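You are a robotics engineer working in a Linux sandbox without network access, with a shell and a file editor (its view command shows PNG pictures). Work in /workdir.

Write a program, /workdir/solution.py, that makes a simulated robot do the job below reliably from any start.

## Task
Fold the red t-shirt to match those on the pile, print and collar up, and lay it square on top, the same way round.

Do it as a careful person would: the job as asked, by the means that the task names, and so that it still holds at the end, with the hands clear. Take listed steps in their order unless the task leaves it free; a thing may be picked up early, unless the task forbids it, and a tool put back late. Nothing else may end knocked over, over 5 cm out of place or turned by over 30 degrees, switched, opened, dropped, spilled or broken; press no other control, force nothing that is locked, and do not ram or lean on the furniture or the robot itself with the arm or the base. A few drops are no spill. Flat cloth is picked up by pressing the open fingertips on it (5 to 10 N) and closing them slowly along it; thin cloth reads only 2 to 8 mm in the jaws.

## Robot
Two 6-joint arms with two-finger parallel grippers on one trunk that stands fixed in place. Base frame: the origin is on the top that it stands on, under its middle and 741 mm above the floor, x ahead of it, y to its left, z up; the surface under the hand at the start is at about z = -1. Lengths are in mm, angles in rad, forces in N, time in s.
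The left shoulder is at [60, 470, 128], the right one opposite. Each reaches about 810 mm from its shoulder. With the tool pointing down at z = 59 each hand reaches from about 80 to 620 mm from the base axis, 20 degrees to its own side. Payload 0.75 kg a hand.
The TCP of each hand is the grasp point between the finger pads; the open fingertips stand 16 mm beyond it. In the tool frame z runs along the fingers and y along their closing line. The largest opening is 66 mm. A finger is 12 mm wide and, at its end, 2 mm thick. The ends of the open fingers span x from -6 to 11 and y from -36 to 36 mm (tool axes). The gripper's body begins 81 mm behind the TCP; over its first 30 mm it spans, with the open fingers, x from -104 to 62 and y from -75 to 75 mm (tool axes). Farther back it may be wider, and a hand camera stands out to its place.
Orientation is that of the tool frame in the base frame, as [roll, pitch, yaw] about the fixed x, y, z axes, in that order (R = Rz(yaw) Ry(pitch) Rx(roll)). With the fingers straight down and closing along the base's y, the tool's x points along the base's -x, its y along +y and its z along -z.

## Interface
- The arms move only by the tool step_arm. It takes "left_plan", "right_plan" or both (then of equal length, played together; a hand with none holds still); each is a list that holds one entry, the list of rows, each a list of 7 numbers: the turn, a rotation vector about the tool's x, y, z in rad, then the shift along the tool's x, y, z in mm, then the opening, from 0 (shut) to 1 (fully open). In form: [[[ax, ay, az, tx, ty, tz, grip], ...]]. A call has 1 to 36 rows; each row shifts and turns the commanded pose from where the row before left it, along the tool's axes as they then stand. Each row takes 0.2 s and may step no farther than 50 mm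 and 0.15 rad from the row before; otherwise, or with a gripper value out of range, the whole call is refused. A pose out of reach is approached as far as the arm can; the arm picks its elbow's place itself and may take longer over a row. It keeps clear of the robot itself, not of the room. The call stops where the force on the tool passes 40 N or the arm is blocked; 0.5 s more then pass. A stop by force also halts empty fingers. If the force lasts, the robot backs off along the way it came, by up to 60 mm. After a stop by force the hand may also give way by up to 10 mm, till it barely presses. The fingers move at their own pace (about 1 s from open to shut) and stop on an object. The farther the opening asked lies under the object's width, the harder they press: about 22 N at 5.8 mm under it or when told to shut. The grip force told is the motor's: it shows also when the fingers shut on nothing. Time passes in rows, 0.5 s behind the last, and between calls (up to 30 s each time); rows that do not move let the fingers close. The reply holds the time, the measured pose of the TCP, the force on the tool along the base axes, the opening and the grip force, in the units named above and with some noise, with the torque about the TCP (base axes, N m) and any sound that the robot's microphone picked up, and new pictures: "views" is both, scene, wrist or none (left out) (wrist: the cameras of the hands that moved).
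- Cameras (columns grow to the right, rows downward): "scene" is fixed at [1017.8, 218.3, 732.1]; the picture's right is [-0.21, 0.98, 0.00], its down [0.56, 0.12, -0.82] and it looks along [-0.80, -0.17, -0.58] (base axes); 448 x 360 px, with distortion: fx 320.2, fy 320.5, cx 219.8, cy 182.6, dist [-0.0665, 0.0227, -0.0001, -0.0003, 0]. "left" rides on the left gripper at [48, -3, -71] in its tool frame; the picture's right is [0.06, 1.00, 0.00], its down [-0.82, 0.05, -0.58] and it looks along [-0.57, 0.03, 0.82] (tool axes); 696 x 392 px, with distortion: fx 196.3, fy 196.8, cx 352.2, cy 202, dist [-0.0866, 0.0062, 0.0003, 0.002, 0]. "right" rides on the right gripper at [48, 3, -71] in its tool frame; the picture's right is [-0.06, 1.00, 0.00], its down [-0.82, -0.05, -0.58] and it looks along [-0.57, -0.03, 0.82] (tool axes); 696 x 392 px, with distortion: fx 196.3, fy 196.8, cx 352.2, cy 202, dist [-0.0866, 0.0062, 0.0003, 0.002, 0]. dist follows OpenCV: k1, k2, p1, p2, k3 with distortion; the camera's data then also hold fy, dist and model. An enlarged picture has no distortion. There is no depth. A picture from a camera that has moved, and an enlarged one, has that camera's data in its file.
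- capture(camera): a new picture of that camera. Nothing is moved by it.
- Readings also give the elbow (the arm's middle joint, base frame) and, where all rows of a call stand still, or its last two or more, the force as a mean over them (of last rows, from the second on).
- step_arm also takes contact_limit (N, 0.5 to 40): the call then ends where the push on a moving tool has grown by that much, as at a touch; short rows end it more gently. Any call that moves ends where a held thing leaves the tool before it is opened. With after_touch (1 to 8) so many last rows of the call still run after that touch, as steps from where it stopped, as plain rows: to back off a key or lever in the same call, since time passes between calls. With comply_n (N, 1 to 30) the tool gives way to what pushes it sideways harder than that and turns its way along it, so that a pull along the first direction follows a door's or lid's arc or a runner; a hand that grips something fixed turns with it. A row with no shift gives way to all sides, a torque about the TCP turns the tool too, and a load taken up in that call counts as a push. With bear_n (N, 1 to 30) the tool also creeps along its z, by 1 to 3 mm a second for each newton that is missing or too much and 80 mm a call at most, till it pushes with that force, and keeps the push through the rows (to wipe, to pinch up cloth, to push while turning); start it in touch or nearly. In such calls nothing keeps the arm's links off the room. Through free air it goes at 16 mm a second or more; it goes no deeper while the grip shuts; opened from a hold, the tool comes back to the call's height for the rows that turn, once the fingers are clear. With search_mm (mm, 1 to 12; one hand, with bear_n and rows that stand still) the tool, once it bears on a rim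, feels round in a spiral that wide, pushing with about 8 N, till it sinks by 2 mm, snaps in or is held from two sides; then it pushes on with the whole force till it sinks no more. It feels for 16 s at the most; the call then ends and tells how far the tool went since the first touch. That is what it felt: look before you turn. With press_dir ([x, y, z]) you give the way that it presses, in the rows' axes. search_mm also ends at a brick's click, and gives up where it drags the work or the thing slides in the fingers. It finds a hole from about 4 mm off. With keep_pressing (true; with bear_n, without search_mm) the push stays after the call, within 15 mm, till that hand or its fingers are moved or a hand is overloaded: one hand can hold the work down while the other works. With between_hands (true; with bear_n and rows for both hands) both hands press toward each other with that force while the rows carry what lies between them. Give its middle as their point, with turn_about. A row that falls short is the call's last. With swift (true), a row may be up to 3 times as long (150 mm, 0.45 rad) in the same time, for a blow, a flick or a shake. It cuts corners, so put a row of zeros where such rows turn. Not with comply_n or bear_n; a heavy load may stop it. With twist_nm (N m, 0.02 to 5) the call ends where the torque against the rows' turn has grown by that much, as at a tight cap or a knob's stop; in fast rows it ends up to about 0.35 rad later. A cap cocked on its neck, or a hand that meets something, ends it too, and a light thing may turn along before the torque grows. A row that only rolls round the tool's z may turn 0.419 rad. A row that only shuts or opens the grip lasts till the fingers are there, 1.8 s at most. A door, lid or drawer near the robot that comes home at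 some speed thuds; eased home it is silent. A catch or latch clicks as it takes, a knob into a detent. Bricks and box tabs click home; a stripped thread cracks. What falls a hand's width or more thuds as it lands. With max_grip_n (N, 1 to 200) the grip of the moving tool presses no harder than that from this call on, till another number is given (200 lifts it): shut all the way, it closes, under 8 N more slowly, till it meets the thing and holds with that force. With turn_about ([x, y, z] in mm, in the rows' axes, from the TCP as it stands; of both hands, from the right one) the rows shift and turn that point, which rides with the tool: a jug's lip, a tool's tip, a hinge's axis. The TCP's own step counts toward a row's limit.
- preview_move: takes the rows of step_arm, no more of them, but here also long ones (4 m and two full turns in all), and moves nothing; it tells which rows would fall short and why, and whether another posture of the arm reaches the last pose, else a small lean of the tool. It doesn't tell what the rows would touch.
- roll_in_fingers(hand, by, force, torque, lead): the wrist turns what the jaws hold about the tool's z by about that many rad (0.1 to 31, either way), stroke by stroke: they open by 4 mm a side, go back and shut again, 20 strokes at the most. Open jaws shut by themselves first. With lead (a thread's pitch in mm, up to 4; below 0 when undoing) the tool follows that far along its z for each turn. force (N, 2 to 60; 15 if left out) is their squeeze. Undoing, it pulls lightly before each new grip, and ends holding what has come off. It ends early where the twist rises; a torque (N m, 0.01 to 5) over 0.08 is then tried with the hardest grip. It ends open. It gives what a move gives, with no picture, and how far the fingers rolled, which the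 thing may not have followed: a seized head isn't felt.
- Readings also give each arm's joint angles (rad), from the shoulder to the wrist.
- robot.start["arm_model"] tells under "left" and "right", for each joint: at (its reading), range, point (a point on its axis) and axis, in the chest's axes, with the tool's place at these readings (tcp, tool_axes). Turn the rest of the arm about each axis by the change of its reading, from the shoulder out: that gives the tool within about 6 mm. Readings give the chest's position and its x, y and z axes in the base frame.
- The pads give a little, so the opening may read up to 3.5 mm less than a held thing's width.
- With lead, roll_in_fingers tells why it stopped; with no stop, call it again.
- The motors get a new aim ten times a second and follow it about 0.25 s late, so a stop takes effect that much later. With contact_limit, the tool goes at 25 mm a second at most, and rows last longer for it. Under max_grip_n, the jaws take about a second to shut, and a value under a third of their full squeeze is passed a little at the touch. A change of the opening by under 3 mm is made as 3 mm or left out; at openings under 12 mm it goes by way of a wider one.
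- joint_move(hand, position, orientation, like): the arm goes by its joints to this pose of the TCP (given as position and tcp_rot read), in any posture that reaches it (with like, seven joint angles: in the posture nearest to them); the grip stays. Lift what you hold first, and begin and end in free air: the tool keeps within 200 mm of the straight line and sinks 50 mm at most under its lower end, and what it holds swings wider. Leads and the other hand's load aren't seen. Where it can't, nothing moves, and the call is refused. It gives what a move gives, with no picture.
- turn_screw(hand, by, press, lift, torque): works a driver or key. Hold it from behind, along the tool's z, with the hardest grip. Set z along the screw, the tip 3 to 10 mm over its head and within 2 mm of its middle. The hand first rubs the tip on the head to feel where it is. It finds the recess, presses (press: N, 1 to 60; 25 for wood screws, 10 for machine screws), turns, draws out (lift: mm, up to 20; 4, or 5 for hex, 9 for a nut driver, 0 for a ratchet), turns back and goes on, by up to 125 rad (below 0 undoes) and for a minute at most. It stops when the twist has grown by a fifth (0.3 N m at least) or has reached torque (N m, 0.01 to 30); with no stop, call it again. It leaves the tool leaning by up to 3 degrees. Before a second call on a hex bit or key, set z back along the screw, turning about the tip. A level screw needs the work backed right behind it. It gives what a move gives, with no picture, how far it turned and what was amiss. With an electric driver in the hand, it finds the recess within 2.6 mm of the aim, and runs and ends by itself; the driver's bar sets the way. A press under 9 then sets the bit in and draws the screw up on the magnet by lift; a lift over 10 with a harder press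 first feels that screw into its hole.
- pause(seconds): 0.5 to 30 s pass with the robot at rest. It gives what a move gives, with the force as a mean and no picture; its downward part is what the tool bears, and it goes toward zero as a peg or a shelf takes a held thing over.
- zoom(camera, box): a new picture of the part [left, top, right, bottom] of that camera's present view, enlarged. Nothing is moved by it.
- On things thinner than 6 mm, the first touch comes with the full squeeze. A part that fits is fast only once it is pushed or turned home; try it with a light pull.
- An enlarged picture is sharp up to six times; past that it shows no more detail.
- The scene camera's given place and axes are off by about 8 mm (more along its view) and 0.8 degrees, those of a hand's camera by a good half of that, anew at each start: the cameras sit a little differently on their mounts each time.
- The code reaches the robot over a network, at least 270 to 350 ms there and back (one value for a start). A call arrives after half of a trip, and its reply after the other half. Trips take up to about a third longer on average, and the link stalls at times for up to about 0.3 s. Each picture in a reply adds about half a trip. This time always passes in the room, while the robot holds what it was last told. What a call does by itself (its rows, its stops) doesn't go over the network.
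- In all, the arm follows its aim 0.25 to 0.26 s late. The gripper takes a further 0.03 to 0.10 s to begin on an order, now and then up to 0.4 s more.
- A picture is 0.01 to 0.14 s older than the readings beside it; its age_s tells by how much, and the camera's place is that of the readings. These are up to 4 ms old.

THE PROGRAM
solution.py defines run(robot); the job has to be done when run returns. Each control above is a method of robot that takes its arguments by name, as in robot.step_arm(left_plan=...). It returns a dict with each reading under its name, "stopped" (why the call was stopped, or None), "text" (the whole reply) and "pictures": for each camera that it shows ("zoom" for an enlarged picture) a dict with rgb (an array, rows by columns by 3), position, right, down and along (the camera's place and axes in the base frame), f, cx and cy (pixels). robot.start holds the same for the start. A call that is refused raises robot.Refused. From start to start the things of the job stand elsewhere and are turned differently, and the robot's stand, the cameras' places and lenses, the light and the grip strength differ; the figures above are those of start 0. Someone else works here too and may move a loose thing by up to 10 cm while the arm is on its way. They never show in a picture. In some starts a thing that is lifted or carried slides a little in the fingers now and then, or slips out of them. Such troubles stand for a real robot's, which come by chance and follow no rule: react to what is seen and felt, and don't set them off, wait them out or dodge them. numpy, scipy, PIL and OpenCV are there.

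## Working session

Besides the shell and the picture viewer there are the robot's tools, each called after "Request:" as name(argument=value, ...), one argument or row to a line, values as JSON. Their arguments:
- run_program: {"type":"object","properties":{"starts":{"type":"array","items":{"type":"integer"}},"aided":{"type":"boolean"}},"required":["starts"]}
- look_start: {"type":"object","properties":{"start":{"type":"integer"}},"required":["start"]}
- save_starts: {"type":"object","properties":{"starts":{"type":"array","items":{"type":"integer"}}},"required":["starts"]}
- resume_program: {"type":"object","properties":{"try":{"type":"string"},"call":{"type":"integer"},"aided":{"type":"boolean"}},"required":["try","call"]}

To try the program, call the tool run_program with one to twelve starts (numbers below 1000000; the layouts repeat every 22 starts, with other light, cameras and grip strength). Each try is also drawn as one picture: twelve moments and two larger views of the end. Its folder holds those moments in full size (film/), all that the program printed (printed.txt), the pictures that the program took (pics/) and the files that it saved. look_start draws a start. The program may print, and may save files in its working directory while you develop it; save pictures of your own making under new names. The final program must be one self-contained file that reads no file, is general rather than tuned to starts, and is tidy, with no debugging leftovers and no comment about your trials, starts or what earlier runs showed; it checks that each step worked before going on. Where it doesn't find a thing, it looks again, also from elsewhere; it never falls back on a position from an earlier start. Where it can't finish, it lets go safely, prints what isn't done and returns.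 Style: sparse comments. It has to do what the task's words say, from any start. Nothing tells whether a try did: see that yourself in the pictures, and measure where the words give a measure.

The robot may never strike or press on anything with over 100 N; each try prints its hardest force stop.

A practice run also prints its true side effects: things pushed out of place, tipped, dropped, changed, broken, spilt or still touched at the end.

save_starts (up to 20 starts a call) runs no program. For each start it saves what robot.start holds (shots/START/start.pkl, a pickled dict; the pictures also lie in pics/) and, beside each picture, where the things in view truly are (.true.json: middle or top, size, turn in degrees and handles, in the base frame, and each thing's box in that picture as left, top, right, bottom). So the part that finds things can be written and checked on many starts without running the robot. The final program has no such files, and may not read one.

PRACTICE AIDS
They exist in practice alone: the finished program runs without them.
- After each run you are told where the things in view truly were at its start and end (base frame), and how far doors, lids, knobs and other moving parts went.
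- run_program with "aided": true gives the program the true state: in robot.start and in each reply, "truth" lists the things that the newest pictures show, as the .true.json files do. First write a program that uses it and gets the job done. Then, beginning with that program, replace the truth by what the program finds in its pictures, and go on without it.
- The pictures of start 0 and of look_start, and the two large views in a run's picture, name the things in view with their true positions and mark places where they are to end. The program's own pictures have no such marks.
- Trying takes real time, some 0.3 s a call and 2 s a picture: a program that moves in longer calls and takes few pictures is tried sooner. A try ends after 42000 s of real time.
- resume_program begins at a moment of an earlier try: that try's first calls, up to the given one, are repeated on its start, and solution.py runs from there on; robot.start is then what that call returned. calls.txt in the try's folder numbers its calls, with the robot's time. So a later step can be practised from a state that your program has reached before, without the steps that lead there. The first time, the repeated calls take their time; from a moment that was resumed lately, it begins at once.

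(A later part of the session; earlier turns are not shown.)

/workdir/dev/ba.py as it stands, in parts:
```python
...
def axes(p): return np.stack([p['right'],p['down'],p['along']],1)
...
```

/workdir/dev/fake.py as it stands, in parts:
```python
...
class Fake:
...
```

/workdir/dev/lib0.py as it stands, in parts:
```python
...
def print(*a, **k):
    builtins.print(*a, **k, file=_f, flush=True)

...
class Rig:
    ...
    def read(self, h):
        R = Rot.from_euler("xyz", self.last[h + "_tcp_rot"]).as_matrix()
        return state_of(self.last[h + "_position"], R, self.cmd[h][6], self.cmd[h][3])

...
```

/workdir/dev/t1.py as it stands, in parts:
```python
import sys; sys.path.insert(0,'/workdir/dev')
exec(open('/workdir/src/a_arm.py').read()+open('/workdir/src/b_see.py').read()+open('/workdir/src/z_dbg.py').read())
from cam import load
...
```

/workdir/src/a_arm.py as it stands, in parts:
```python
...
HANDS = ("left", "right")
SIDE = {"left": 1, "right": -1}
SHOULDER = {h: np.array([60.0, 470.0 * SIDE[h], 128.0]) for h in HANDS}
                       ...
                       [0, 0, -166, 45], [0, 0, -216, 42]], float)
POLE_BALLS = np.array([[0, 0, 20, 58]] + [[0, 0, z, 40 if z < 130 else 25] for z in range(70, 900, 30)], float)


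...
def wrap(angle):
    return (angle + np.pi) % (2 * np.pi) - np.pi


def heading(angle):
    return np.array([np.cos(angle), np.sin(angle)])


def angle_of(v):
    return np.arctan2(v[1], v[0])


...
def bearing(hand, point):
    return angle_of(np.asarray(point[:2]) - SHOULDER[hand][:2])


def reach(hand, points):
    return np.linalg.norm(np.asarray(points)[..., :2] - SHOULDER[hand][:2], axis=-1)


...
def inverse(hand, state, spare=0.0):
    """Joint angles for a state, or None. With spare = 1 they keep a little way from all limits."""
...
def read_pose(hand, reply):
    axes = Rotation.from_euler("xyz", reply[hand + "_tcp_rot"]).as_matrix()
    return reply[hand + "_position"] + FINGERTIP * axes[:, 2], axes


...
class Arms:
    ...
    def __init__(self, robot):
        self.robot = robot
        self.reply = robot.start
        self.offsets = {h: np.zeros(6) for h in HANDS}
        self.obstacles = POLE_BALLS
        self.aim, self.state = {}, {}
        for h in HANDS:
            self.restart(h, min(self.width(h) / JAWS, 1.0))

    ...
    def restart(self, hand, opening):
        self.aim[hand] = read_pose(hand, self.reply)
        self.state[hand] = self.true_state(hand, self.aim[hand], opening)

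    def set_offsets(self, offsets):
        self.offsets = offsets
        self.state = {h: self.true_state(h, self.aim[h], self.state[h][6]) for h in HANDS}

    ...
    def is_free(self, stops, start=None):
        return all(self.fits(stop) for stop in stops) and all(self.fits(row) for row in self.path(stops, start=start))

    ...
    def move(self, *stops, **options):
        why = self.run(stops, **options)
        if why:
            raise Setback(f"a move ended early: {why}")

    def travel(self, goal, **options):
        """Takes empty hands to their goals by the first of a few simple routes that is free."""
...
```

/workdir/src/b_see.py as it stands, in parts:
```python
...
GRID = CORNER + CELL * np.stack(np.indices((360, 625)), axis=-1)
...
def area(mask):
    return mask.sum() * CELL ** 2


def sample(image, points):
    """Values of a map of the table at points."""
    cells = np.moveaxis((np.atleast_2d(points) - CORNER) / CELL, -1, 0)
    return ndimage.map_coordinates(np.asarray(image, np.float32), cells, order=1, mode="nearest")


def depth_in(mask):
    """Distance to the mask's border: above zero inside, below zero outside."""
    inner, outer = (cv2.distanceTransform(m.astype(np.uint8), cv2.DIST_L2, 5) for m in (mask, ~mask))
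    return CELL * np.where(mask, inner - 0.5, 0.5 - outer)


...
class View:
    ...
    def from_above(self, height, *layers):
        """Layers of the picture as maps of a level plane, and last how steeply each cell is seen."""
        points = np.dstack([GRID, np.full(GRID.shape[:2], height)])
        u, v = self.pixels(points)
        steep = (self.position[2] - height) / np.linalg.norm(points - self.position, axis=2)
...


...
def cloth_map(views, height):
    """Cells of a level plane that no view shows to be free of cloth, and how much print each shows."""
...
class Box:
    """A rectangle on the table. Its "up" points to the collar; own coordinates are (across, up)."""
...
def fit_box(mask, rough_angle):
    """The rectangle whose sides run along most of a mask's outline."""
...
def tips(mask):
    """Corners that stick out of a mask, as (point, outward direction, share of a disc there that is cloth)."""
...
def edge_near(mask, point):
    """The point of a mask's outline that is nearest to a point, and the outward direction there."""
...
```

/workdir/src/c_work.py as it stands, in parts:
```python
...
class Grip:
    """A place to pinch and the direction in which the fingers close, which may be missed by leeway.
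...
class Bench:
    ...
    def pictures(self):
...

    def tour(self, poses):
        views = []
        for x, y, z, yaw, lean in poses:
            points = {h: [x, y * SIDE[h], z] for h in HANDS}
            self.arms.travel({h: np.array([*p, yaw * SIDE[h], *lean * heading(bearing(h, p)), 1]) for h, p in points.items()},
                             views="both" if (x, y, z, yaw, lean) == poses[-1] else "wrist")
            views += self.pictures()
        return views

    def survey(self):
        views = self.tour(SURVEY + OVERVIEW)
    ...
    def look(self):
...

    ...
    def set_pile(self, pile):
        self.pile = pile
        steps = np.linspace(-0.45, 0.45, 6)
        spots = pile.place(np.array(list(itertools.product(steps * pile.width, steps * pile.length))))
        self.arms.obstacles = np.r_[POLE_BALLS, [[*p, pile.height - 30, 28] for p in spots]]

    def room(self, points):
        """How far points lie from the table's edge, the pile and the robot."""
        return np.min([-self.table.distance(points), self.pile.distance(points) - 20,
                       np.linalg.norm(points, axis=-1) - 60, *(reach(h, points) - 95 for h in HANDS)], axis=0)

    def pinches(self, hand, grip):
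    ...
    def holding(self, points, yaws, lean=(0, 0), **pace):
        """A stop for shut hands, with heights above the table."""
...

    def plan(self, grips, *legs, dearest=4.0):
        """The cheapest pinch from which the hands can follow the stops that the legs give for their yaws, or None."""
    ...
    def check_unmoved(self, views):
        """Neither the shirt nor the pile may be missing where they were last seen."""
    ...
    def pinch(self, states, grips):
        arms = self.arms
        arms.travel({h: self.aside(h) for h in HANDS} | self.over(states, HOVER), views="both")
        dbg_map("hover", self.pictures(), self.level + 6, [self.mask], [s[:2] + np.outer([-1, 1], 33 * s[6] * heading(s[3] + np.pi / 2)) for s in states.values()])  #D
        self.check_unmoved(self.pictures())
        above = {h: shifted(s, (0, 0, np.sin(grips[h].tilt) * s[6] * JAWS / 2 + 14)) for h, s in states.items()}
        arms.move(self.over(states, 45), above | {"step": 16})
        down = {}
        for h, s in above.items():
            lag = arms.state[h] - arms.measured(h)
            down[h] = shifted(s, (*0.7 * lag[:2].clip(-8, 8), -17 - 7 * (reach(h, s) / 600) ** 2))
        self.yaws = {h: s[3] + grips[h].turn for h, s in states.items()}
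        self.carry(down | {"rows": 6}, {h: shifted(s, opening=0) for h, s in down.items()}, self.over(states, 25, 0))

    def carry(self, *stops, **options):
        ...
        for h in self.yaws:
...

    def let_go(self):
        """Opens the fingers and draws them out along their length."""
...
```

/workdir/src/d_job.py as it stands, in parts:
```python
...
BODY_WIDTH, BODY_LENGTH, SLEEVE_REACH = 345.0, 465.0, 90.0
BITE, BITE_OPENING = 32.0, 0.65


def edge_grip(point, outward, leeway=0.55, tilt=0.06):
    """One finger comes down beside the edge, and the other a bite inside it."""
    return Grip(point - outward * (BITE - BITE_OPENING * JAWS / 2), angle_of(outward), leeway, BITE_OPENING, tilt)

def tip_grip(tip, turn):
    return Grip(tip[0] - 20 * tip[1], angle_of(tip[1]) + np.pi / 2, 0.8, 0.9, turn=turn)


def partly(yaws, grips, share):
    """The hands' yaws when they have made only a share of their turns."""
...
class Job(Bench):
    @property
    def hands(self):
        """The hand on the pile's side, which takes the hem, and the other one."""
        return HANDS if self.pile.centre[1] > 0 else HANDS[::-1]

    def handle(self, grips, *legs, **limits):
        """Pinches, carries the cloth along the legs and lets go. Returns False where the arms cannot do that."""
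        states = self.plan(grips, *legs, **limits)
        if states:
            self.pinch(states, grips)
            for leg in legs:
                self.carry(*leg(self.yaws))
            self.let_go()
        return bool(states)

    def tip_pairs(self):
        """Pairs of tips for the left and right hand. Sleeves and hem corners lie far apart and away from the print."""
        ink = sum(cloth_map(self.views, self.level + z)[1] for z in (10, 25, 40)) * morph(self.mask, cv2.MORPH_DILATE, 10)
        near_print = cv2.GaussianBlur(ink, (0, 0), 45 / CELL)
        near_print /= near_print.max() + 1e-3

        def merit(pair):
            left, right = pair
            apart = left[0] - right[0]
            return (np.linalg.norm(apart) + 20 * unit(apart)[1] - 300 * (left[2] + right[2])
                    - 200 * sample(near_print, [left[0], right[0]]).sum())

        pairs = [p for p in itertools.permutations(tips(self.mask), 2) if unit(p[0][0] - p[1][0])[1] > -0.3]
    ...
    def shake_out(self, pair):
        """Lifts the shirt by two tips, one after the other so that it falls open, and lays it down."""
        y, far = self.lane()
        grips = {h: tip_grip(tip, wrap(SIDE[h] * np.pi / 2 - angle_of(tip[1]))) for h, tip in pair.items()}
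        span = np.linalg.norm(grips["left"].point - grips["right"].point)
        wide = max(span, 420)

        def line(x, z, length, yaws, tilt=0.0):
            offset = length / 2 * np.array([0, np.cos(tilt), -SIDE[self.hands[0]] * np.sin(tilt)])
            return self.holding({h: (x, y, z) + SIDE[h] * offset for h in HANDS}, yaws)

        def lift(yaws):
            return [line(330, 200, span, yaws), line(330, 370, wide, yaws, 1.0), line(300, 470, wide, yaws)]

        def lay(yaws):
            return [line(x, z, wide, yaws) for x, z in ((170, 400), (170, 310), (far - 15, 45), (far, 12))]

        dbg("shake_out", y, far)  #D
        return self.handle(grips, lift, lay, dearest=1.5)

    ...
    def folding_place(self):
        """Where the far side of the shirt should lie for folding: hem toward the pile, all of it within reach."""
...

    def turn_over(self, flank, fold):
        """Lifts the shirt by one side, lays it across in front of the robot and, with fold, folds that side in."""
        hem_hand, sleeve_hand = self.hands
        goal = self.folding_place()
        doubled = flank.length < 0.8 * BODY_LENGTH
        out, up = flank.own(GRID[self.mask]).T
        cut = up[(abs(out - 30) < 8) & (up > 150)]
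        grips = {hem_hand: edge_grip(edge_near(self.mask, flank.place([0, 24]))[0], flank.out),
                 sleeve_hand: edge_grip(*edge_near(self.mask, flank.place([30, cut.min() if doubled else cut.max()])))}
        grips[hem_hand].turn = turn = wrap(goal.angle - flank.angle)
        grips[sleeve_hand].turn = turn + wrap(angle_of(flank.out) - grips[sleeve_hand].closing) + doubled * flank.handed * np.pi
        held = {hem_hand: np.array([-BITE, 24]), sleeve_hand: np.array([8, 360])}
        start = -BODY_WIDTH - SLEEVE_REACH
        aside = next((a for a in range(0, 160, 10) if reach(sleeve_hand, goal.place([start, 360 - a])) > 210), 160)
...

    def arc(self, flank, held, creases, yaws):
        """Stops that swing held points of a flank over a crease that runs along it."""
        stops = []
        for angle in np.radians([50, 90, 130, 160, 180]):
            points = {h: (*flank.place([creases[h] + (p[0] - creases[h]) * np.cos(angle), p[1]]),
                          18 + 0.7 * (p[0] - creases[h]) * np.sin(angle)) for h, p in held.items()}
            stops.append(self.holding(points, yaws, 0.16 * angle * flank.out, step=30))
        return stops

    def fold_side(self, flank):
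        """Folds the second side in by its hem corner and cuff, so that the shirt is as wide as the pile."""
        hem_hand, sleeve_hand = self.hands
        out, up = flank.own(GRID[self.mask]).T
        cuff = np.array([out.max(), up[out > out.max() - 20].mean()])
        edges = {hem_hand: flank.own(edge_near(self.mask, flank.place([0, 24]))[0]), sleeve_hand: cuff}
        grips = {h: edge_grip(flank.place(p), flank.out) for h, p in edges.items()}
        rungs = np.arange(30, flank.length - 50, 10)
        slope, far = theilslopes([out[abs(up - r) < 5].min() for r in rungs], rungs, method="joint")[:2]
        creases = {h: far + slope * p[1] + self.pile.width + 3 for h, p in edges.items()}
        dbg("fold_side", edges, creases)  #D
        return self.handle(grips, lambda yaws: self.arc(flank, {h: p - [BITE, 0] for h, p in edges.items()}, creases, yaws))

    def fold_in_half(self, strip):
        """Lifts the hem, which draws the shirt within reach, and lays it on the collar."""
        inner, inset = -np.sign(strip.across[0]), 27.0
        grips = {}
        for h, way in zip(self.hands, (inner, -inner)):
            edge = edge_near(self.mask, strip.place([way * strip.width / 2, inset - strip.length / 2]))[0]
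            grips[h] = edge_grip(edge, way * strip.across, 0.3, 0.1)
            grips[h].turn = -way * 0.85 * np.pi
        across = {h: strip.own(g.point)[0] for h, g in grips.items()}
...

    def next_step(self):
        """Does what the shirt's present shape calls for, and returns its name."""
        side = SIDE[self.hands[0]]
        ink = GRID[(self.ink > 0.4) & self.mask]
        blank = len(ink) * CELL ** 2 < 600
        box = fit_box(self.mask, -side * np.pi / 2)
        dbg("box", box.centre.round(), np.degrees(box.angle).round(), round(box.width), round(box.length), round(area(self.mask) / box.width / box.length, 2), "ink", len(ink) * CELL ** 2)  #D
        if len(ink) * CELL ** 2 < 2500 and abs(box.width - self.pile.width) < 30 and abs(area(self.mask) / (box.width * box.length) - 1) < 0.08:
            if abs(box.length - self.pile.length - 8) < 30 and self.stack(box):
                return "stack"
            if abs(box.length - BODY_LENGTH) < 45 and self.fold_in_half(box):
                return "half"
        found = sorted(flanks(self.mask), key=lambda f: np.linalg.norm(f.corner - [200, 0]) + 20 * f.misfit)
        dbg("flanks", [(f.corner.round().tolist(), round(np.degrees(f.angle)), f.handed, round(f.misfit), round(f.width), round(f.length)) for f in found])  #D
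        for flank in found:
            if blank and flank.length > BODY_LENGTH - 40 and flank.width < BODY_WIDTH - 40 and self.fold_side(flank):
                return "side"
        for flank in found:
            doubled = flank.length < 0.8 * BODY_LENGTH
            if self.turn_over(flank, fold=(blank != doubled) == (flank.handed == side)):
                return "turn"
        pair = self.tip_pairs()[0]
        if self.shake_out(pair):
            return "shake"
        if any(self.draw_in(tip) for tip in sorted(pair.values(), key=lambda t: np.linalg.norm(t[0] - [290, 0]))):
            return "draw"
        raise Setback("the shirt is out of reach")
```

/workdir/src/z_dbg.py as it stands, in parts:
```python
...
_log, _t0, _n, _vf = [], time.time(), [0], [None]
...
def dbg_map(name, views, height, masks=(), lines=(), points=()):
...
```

View /workdir/pics/a.png

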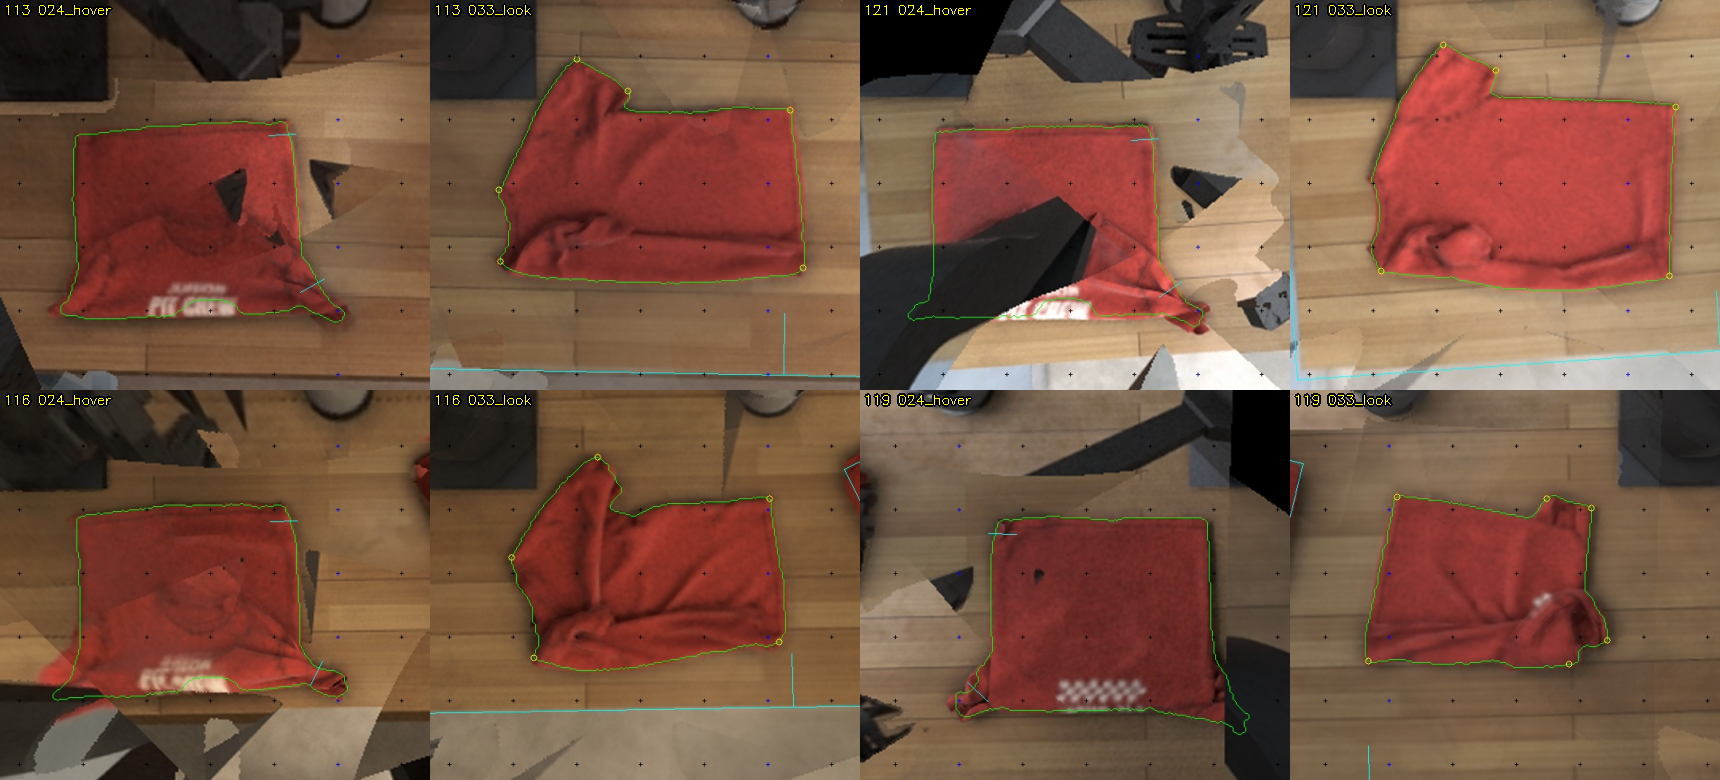

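```bash
cd /workdir && cp -r src /tmp/src_009 && python3 - <<'E'
import re
def sub(path, old, new):
    s=open(path).read(); assert s.count(old)==1,(path,old,s.count(old)); open(path,'w').write(s.replace(old,new))
A,C,D='src/a_arm.py','src/c_work.py','src/d_job.py'
sub(A,'''POLE_BALLS = np.array([[0, 0, 20, 58]] + [[0, 0, z, 40 if z < 130 else 25] for z in range(70, 900, 30)], float)
''','''STAND_BALLS = np.array([[0, 0, 20, 58]] + [[0, 0, z, 40 if z < 130 else 25] for z in range(70, 900, 30)]
                       + [[x, y * side, 15, 35] for side in (1, -1) for along in range(0, 170, 24)
                          for x, y in ((140 - along, 387), (140, 387 + along))], float)
''')
sub(A,"self.obstacles = POLE_BALLS","self.obstacles = STAND_BALLS")
sub(C,"np.r_[POLE_BALLS,","np.r_[STAND_BALLS,")
sub(A,'''    def set_offsets(self''','''    def resync(self):
        """Where a free, lightly loaded hand rests far from its aim, a stop has left the robot with another aim."""
        for h in HANDS:
            (point, axes), (aim_point, aim_axes) = read_pose(h, self.reply), self.aim[h]
            if np.linalg.norm(point - aim_point) > 8 or Rotation.from_matrix(axes.T @ aim_axes).magnitude() > 0.04:
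                dbg("RESYNC", h, point - aim_point)  #D
                self.restart(h, self.state[h][6])

    def set_offsets(self''')
sub(C,'''            views += self.pictures()
        return views''','''            views += self.pictures()
            if reach("left", points["left"]) < 250:
                self.arms.resync()
        return views''')
sub(C,"-17 - 7 * (reach(h, s) / 600) ** 2))","-15 + min(max(lag[2], -4), 1) - 7 * (reach(h, s) / 600) ** 2))")
sub(C,'''    def room(self, points):
        """How far points lie from the table's edge, the pile and the robot."""
        return np.min([-self.table.distance(points), self.pile.distance(points) - 20,
                       np.linalg.norm(points, axis=-1) - 60, *(reach(h, points) - 95 for h in HANDS)], axis=0)
''','''    def table_room(self, points):
        """How far points lie from the table's edge and the robot."""
        return np.min([-self.table.distance(points), np.linalg.norm(points, axis=-1) - 60,
                       *(Box(SHOULDER[h][:2], 0, 216, 210).distance(points) for h in HANDS)], axis=0)

    def room(self, points):
        return np.minimum(self.table_room(points), self.pile.distance(points) - 20)
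''')
s=open(D).read()
a,b=s.index("    def turn_over("),s.index("    def arc(")
s=s[:a]+'''    def turn_over(self, flank):
        """Lifts the shirt by one side and lays it across before the robot. Lying face down, it has that side folded in."""
        hem_hand, sleeve_hand = self.hands
        goal = self.folding_place()
        cuff = max(tips(self.mask), key=lambda tip: flank.own(tip[0])[0])
        grips = {hem_hand: edge_grip(edge_near(self.mask, flank.place([0, 24]))[0], flank.out),
                 sleeve_hand: tip_grip(cuff, 0, 14)}
        turn = wrap(goal.angle - flank.angle)
        grips[hem_hand].turn = grips[sleeve_hand].turn = turn
        held = {hem_hand: np.array([-BITE, 24]), sleeve_hand: np.array([68, 340])}
        start = -BODY_WIDTH - SLEEVE_REACH
        aside = next((a for a in range(0, 160, 10) if reach(sleeve_hand, goal.place([start, 340 - a])) > 225), 160)
        line = grips[sleeve_hand].point - grips[hem_hand].point

        def hanging(outs, z, yaws, along=0.0):
            return self.holding({h: (*goal.place([out, p[1] - along]), z + VAR["rise"] * p[0]) for out, (h, p) in zip(outs, held.items())}, yaws)

        def turning(share, z, tilt, yaws):
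            middle = (1 - share) * (grips[hem_hand].point + line / 2) + share * goal.place([-220, 180 - aside])
            way = heading(angle_of(line) + share * wrap(goal.angle - angle_of(line)))
            half = np.r_[way * np.cos(tilt), -np.sin(tilt)] * np.interp(share, [0, 0.5], [np.linalg.norm(line), 320]) / 2
            return self.holding({hem_hand: (*middle, z) - half, sleeve_hand: (*middle, z) + half}, partly(yaws, grips, share))

        def lift(yaws):
            return [turning(0.1, 170, 0.2, yaws), turning(0.5, 330, 0.6, yaws), turning(1, 430, 0.8, yaws),
                    turning(1, 490, 0.3, yaws), hanging([-260, -260], 480, yaws, aside)]

        def lay(yaws):
            return [hanging([start + 40, start], 455, yaws, aside), hanging([start + 40, start], 425, yaws, aside),
                    hanging([-BODY_WIDTH - 10] * 2, BODY_WIDTH - 10, yaws), hanging([-115, -60], 125, yaws),
                    self.holding({h: (*goal.place(p), 30) for h, p in held.items()}, yaws, step=35)]

        def fold(yaws):
            return self.arc(goal, held, dict.fromkeys(HANDS, (self.strip_width - BODY_WIDTH) / 2), yaws)

        dbg("turn_over", goal.corner, np.degrees(goal.angle).round(), aside, flank.own(cuff[0]))  #D
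        if not self.take(grips, lift, lay, fold):
            return False
        self.carry(*lift(self.yaws))
        self.carry(*lay(self.yaws), views="both")
        chest = Box(goal.place([-BODY_WIDTH / 2, 290]), goal.angle, 240, 220).distance(GRID) < 0
        ink = max(area(chest & (v.from_above(self.level + 6, v.ink)[0] > 0.5)) for v in self.pictures())
        dbg("ink", ink)  #D
        if ink < 1500:
            self.carry(*fold(self.yaws))
        self.let_go()
        return True

'''+s[b:]
a,b=s.index("    def fold_in_half("),s.index("    def next_step(")
s=s[:a]+'''    def end_grips(self, box, left_side):
        """Grips at both corners of the end of a box that faces away from the collar."""
        own = box.own(GRID[self.mask])
        sides = np.percentile(own[abs(own[:, 1] + box.length / 2 - 35) < 10, 0], [0.5, 99.5]) + [CORNER_INSET, -CORNER_INSET]
        return {h: edge_grip(box.place([a, own[abs(own[:, 0] - a) < 6, 1].min()]), -box.up)
                for h, a in zip(HANDS, sides[::-1] if left_side > 0 else sides)}

    def fold_in_half(self, strip):
        """Lifts the hem, which draws the shirt within reach, and lays it just short of the collar."""
        grips = self.end_grips(strip, -SIDE[self.hands[0]] * strip.across[0])
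        across = {h: strip.own(g.point)[0] for h, g in grips.items()}
        collar = np.percentile(strip.own(GRID[self.mask])[:, 1], 99.5)
        radius = (collar + strip.length / 2) / 2 - BITE
        fold_edge = np.linspace([-strip.width / 2, 0], [strip.width / 2, 0], 7)
        draw = next((d for d in range(0, 240, 5) if self.pile.distance(strip.place(fold_edge - [0, d])).min() < 55
                     or max(reach(h, strip.place([a, collar - HEM_SHORT - d])) for h, a in across.items()) < 690), 240)

        def at(up, z, yaws, lean=0.0, **pace):
            return self.holding({h: (*strip.place([a, up]), z) for h, a in across.items()}, yaws, -lean * strip.up, **pace)

        def lift(yaws):
            return [at(BITE - strip.length / 2 - draw + 0.45 * radius, 0.95 * radius, yaws, step=30)]

        def lay(yaws, end=collar - draw):
            return [at(end - HEM_SHORT - radius * back, z, yaws, lean, step=35) for back, z, lean in (
                (0.95, radius, 0), (0.4, 0.65 * radius, 0.1), (0.1, 0.3 * radius, 0.2), (0, 28, 0.3))]

        dbg("fold_in_half", strip.centre, strip.angle, strip.width, strip.length, collar, draw)  #D
        if not self.take(grips, lift, lay):
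            return False
        self.carry(*lift(self.yaws), views="both")
        seen = strip.own(GRID[cloth_map(self.pictures(), self.level + 8)[0]])
        seen = seen[(abs(seen[:, 0]) < strip.width / 2) & (abs(seen[:, 1] - collar + draw) < 90), 1]
        end = np.percentile(seen, 98) if len(seen) > 500 else collar - draw
        dbg("collar end", collar - draw, end)  #D
        dbg_map("drawn", self.pictures(), self.level + 8, [cloth_map(self.pictures(), self.level + 8)[0]], [strip.place([[-120, end], [120, end]])])  #D
        self.carry(*lay(self.yaws, end))
        self.let_go()
        return True

    def stack(self, packet):
        """Lifts the folded shirt by its fold, and lays it on the pile collar first, which turns the print up."""
        pile = self.pile
        grips = self.end_grips(packet, -pile.across[1])
        turn = wrap(pile.angle - packet.angle - np.pi)
        grips["left"].turn = grips["right"].turn = turn
        across = {h: packet.own(g.point)[0] for h, g in grips.items()}
        top, hang = pile.height - self.level, packet.length - BITE
        end = BITE - (pile.length + packet.length) / 4

        def turning(share, yaws):
            middle = (1 - share) * packet.place([0, -packet.length / 2]) + share * pile.place([0, end + hang + 15])
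            frame = Box(middle, packet.angle + share * turn)
            return self.holding({h: (*frame.place([a, 0]), top + hang + 50) for h, a in across.items()},
                                partly(yaws, grips, share), step=30)

        def lift(yaws):
            return [turning(share, yaws) for share in np.linspace(0, 1, 5)]

        def lay(yaws):
            return [self.holding({h: (*pile.place([-a, end + back]), top + z) for h, a in across.items()}, yaws, lean * pile.up, step=22)
                    for back, z, lean in ((hang + 15, hang + 25, 0), (0.65 * hang, 0.7 * hang, 0), (0.15 * hang, 0.3 * hang, 0.3), (0, 20, 0.5))]

        dbg("stack", packet.centre, packet.angle, packet.width, packet.length, turn, across)  #D
        return self.handle(grips, lift, lay)

    @staticmethod
    def awkwardness(pile):
        """By how much the corners of a pile miss the zone in which both hands work well."""
        misses = []
        for h in HANDS:
            across = SIDE[h] * np.sign(pile.across[1]) * (pile.width / 2 - CORNER_INSET)
            spots = pile.place([[across, pile.length / 2 + 20], [across, BITE - pile.length / 2]])
            misses += [reach(h, spots) - reach(h, spots).clip(230, 640), np.maximum(190 - np.linalg.norm(spots, axis=1), 0)]
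        return np.linalg.norm(misses)

    def shoves(self):
        """Ways to push the pile along an arc, as (effort, its poses, place and direction of the push in its own axes)."""
        pile = self.pile
        for face, slant, distance, turn in itertools.product(range(4), np.linspace(-0.3, 0.3, 5), range(15, 340, 15),
                                                             np.linspace(-0.9, 0.9, 19)):
            depth, breadth = np.roll([pile.width / 2, pile.length / 2], face)
            aside = -(GYRATION ** 2 * turn / distance + depth * np.sin(slant)) / np.cos(slant)
            if abs(aside) < breadth - 48:
                way = pile.angle + (face - 1) * np.pi / 2 + slant
                poses = [Box(pile.centre + distance * k * np.sinc(turn * k / 2 / np.pi) * heading(way + turn * k / 2),
                             pile.angle + turn * k, pile.width, pile.length) for k in np.linspace(0, 1, 5)]
                inward = heading(face * np.pi / 2)
                yield (0.1 * distance + 15 * abs(turn) + 20 * abs(slant), poses,
                       aside * heading((face + 1) * np.pi / 2) - (depth + 10) * inward, inward)

    def shove(self, cost, keep_off):
        """Slides the pile with the open fingertips to where cost is least. Returns False if no push helps."""
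        arms, present = self.arms, cost(self.pile)
        rim = np.array([p for p in itertools.product(np.linspace(-0.5, 0.5, 5), repeat=2) if 0.5 in np.abs(p)])

        def crowding(poses):
            points = np.concatenate([p.place(rim * [p.width, p.length]) for p in poses])
            return max(25 - self.table_room(points).min(), 0) + max(50 + sample(keep_off, points).max(), 0)

        options = sorted(((cost(poses[-1]) + effort + 3 * crowding(poses[2:]), poses, place, inward)
                          for effort, poses, place, inward in self.shoves() if cost(poses[-1]) < present - 10), key=lambda o: o[0])
        for (_, poses, place, inward), hand, flip in itertools.product(options[:400], self.hands, (0, np.pi)):
            ahead = bearing(hand, poses[2].place(place))
            yaw = ahead + wrap(angle_of(poses[2].place(inward) - poses[2].centre) + flip - ahead)
            states = [np.array([*p.place(place - back * inward), self.floor + z, yaw + p.angle - poses[2].angle,
                                *0.3 * (p.place(inward) - p.centre), 1])
                      for p, back, z in [(poses[0], 45, 90), (poses[0], 35, 10)] + [(p, 0, 10) for p in poses]
                      + [(poses[-1], 20, 14), (poses[-1], 35, 100)]]
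            begin = {h: self.aside(h) for h in HANDS} | {hand: states[0]}
            stops = [{hand: s, "step": 16} for s in states[1:]]
            arms.obstacles = STAND_BALLS
            free = all(inverse(hand, s, 1) is not None for s in states) and arms.is_free(stops, begin)
            self.set_pile(self.pile)
            if free and sample(keep_off, [s[:2] for s in states]).max() < -45:
                dbg("shove", hand, round(present), round(cost(poses[-1])), poses[-1].centre.round(), np.degrees(poses[-1].angle).round(), place.round())  #D
                arms.travel(begin, views="both")
                self.check_unmoved(self.pictures())
                arms.move(*stops)
                return True
        return False

'''+s[b:]
open(D,'w').write(s)
sub(D,"BITE, BITE_OPENING = 32.0, 0.65\n","BITE, BITE_OPENING = 32.0, 0.65\nCORNER_INSET, HEM_SHORT = 24.0, 45.0\nGYRATION = 90.0\nVAR = {'rise': 1.0}\n")
sub(D,'''def tip_grip(tip, turn):
    return Grip(tip[0] - 20 * tip[1], angle_of(tip[1]) + np.pi / 2, 0.8, 0.9, turn=turn)''','''def tip_grip(tip, turn, bite=20):
    return Grip(tip[0] - bite * tip[1], angle_of(tip[1]) + np.pi / 2, 0.8, 0.75, turn=turn)''')
sub(D,'''    def handle(self, grips, *legs, **limits):
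        """Pinches, carries the cloth along the legs and lets go. Returns False where the arms cannot do that."""
        states = self.plan(grips, *legs, **limits)
        if states:
            self.pinch(states, grips)
            for leg in legs:
                self.carry(*leg(self.yaws))
            self.let_go()
        return bool(states)
''','''    @property
    def strip_width(self):
        """Soft creases open a little, so they are laid closer together than the pile is wide."""
        return self.pile.width - 10

    def take(self, grips, *legs, **limits):
        """Pinches the cloth, unless the arms could not carry it along the legs."""
        states = self.plan(grips, *legs, **limits)
        if states:
            self.pinch(states, grips)
        return bool(states)

    def handle(self, grips, *legs, **limits):
        if not self.take(grips, *legs, **limits):
            return False
        for leg in legs:
            self.carry(*leg(self.yaws))
        self.let_go()
        return True
''')
sub(D,"wide = max(span, 420)","wide = max(span, 445)")
sub(D,"far + slope * p[1] + self.pile.width + 3 for","far + slope * p[1] + self.strip_width for")
sub(D,"{h: p - [BITE, 0] for h, p in edges.items()}","{h: p - [BITE, -12 * (h == sleeve_hand)] for h, p in edges.items()}")
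sub(D,'''            doubled = flank.length < 0.8 * BODY_LENGTH
            if self.turn_over(flank, fold=(blank != doubled) == (flank.handed == side)):''','''            if self.turn_over(flank):''')
E
cat > dev/e6.py <<'E'
def tp():
    for n, what, kw, o in _log[::-1]:
        T = [(np.round(t['centre'][:2]).astype(int).tolist(), round(t['yaw'] + 90)) for t in o.get('truth', []) if 'fold' in t['name']]
        if len(T) == 2: return T
def experiment(robot):
    j = Job(robot)
    j.survey()
    home = j.pile
    print(tp())
    keep = depth_in(j.mask)
    for k in range(3):
        if j.awkwardness(j.pile) < (50 if k else 0) or not j.shove(j.awkwardness, keep): break
        j.look(); print('in', round(j.awkwardness(j.pile)), tp()); dbg(tp())
    away = lambda p: np.hypot(np.linalg.norm(p.centre - home.centre), 100 * wrap(p.angle - home.angle))
    for k in range(3):
        if away(j.pile) < 22 or not j.shove(away, keep): break
        j.look(); print('back', round(away(j.pile)), tp()); dbg(tp())
E
cat > dev/t7.py <<'E'
"""plan shoves and the flip"""
exec(open('/workdir/dev/t6.py').read().split("for k,c in C")[0])
last=[None]; _dbg=dbg
def dbg(*a):
    if a[0]=='shove': last[0]=a[4],np.radians(a[5])
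    _dbg(*a)
def moved(j):
    p=Box(*last[0],j.pile.width,j.pile.length); p.height=j.pile.height; p.mask=j.pile.mask; j.set_pile(p)
for k,c in C.items():
    if len(sys.argv)>1 and k not in sys.argv[1:]: continue
    t=time.time()
    j=Job(Fake(c['start'])); j.level=j.floor=c['level']; j.table=box(c['table']); j.set_pile(box(c['pile'])); side=SIDE[j.hands[0]]; home=j.pile
    print('=====',k,home.centre.round(),np.degrees(home.angle).round(),round(j.awkwardness(home)))
    g=j.folding_place(); R=[]
    j.mask=poly(g.place([[-70,0],[-70,455],[-110,465],[-235,465],[-275,455],[-275,0]]))
    R.append(j.fold_in_half(fit_box(j.mask,-side*np.pi/2)))
    e=g.own(j.arms.state[j.hands[1]][:2])[1]+35
    j.mask=poly(g.place([[-70,e],[-70,e-236],[-275,e-236],[-275,e]]))
    for i in range(3):
        if j.awkwardness(j.pile)<55 or not j.shove(j.awkwardness,depth_in(j.mask)): break
        moved(j); R.append('in')
    R.append(R[0] and j.stack(fit_box(j.mask,-side*np.pi/2)))
    away = lambda p: np.hypot(np.linalg.norm(p.centre - home.centre), 100 * wrap(p.angle - home.angle))
    for i in range(3):
        if away(j.pile)<22 or not j.shove(away,depth_in(j.mask)*0-99): break
        moved(j); R.append('back')
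    print('#####',k,R,round(away(j.pile)),j.arms.reply['t'],round(time.time()-t))
E
python3 dev/t7.py 2>&1 | cut -c1-330
```

```text
===== 110 [289. 250.] 169.0 91
fold_in_half [ 352.5 -182.5] -1.5707963267948966 207.5 467.5 230.0 185
no plan 60 []
shove left 91 2 [297. 175.] 169.0 [113.  32.]
shove left 75 1 [289. 250.] 169.0 [-113.  -32.]
##### 110 [False, 'in', False, 'back'] 1 21.0 2
===== 111 [ 267. -225.] 10.0 43
fold_in_half [352.5 182.5] 1.5707963267948966 207.5 467.5 230.0 185
no plan 60 []
##### 111 [False, False] 0 0.0 0
===== 113 [394. 347.] -159.0 269
fold_in_half [ 352.5 -177.5] -1.5707963267948966 207.5 467.5 230.0 180
no plan 60 []
shove left 269 0 [388. 142.] -205.0 [109. -31.]
##### 113 [False, 'in', False] 220 10.3 3
===== 114 [318. 112.] 174.0 5
fold_in_half [ 346.54015483 -239.15934485] -1.6406094968746698 206.66097415630114 466.91667369620177 230.5606902073964 190
no plan 0 []
##### 114 [False, False] 0 0.0 0
===== 116 [192. 261.] -153.0 108
fold_in_half [ 352.5 -182.5] -1.5707963267948966 207.5 467.5 230.0 185
no plan 60 []
shove left 108 58 [ 88. 203.] -182.0 [  -1. -121.]
shove left 58 0 [309. 162.] -182.0 [ 17. 121.]
shove left 162 96 [220. 170.] -153.0 [  13. -121.]
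shove left 96 21 [196. 241.] -153.0 [-112.   15.]
##### 116 [False, 'in', 'in', False, 'back', 'back'] 21 45.4 6
===== 117 [355. 222.] -164.0 110
fold_in_half [ 352.5 -177.5] -1.5707963267948966 207.5 467.5 230.0 180
no plan 24 ["stop 1 each other {'left': [274.0, 102.7, 155.0, -2.9, 0.1, 0.0], 'right': [431.0, 102.7, 155.0, 0.3, 0.4, 0.5]}", "stop 1 each other {'left': [274.0, 91.0, 127.6, -2.9, 0.1, 0.0], 'right': [431.0, 91.0, 127.6, 0.5, 0.4, 0.5]}", "stop 1 each other {'left': [274.0, 56.1, 45.1, -2.9, 0.3, 0.0], 'right': [431.0, 56.1, 
shove left 110 0 [357. 148.] -193.0 [111. -54.]
shove right 89 44 [368. 207.] -187.0 [-111.  -13.]
##### 117 [False, 'in', False, 'back'] 44 17.4 3
===== 119 [ 212. -262.] -15.0 132
fold_in_half [352.5 182.5] 1.5707963267948966 207.5 467.5 230.0 185
no plan 60 []
shove right 132 11 [ 213. -174.] 31.0 [113.  57.]
shove right 119 34 [ 238. -243.] -9.0 [-113.   61.]
shove right 34 22 [ 208. -243.] -9.0 [-17. 122.]
shove right 22 5 [ 209. -258.] -15.0 [-113.   25.]
##### 119 [False, 'in', False, 'back', 'back', 'back'] 5 48.0 5
===== 121 [322. 454.] 180.0 357
fold_in_half [ 352.5 -182.5] -1.5707963267948966 207.5 467.5 230.0 185
no plan 60 []
shove left 357 27 [308. 199.] 174.0 [112.  -3.]
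shove left 255 0 [322. 454.] 180.0 [-112.   -3.]
##### 121 [False, 'in', False, 'back'] 1 23.8 3
===== 122 [352. 446.] 175.0 349
fold_in_half [ 352.5 -182.5] -1.5707963267948966 207.5 467.5 230.0 185
no plan 60 []
shove left 349 1 [317. 178.] 170.0 [115.  -3.]
shove left 270 2 [351. 446.] 176.0 [-115.   -3.]
##### 122 [False, 'in', False, 'back'] 1 27.3 3
===== 123 [ 199. -198.] -33.0 91
fold_in_half [377.5 192.5] 1.5707963267948966 207.5 467.5 230.0 205
no plan 60 []
shove right 91 1 [298. -86.] -16.0 [111. -14.]
shove left 153 28 [ 219. -195.] -22.0 [-111.   38.]
shove right 28 13 [ 205. -191.] -28.0 [ 39. 116.]
##### 123 [False, 'in', False, 'back', 'back'] 13 29.5 4
===== 128 [295. 276.] -165.0 139
fold_in_half [ 352.5 -182.5] -1.5707963267948966 207.5 467.5 230.0 185
no plan 60 []
shove left 139 0 [301. 172.] -188.0 [112. -31.]
shove left 112 26 [313. 261.] -171.0 [-112.  -12.]
shove left 26 14 [298. 262.] -165.0 [  21. -124.]
##### 128 [False, 'in', False, 'back', 'back'] 14 33.3 3
===== 129 [276. 197.] -152.0 63
fold_in_half [ 387.5 -202.5] -1.5707963267948966 207.5 467.5 230.0 215
no plan 60 []
shove left 63 0 [296. 141.] -169.0 [112. -41.]
shove right 67 20 [282. 199.] -163.0 [-112.  -13.]
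##### 129 [False, 'in', False, 'back'] 20 17.2 2
===== 14 [225. 198.] 149.0 72
fold_in_half [ 372.5 -212.5] -1.5707963267948966 207.5 467.5 230.0 210
no plan 28 []
shove left 72 0 [289. 159.] 149.0 [  0. 123.]
##### 14 [False, 'in', False] 75 8.7 3
===== 16 [351. 289.] 154.0 150
fold_in_half [ 352.5 -182.5] -1.5707963267948966 207.5 467.5 230.0 185
no plan 60 []
shove left 150 1 [292. 167.] 154.0 [112.  -0.]
shove left 135 1 [351. 288.] 154.0 [-112.   -0.]
##### 16 [False, 'in', False, 'back'] 1 23.0 3
===== 5 [261. 221.] -174.0 58
fold_in_half [ 352.5 -182.5] -1.5707963267948966 207.5 467.5 230.0 185
no plan 60 []
shove left 58 2 [287. 120.] -157.0 [112.  23.]
shove right 109 0 [261. 221.] -174.0 [-112.   23.]
##### 5 [False, 'in', False, 'back'] 1 18.8 2
===== 61 [334. 327.] 155.0 196
fold_in_half [ 352.5 -182.5] -1.5707963267948966 207.5 467.5 230.0 185
no plan 60 []
shove left 196 0 [296. 167.] 161.0 [113.  21.]
shove left 165 0 [334. 328.] 155.0 [-113.  -11.]
##### 61 [False, 'in', False, 'back'] 1 22.8 3
```

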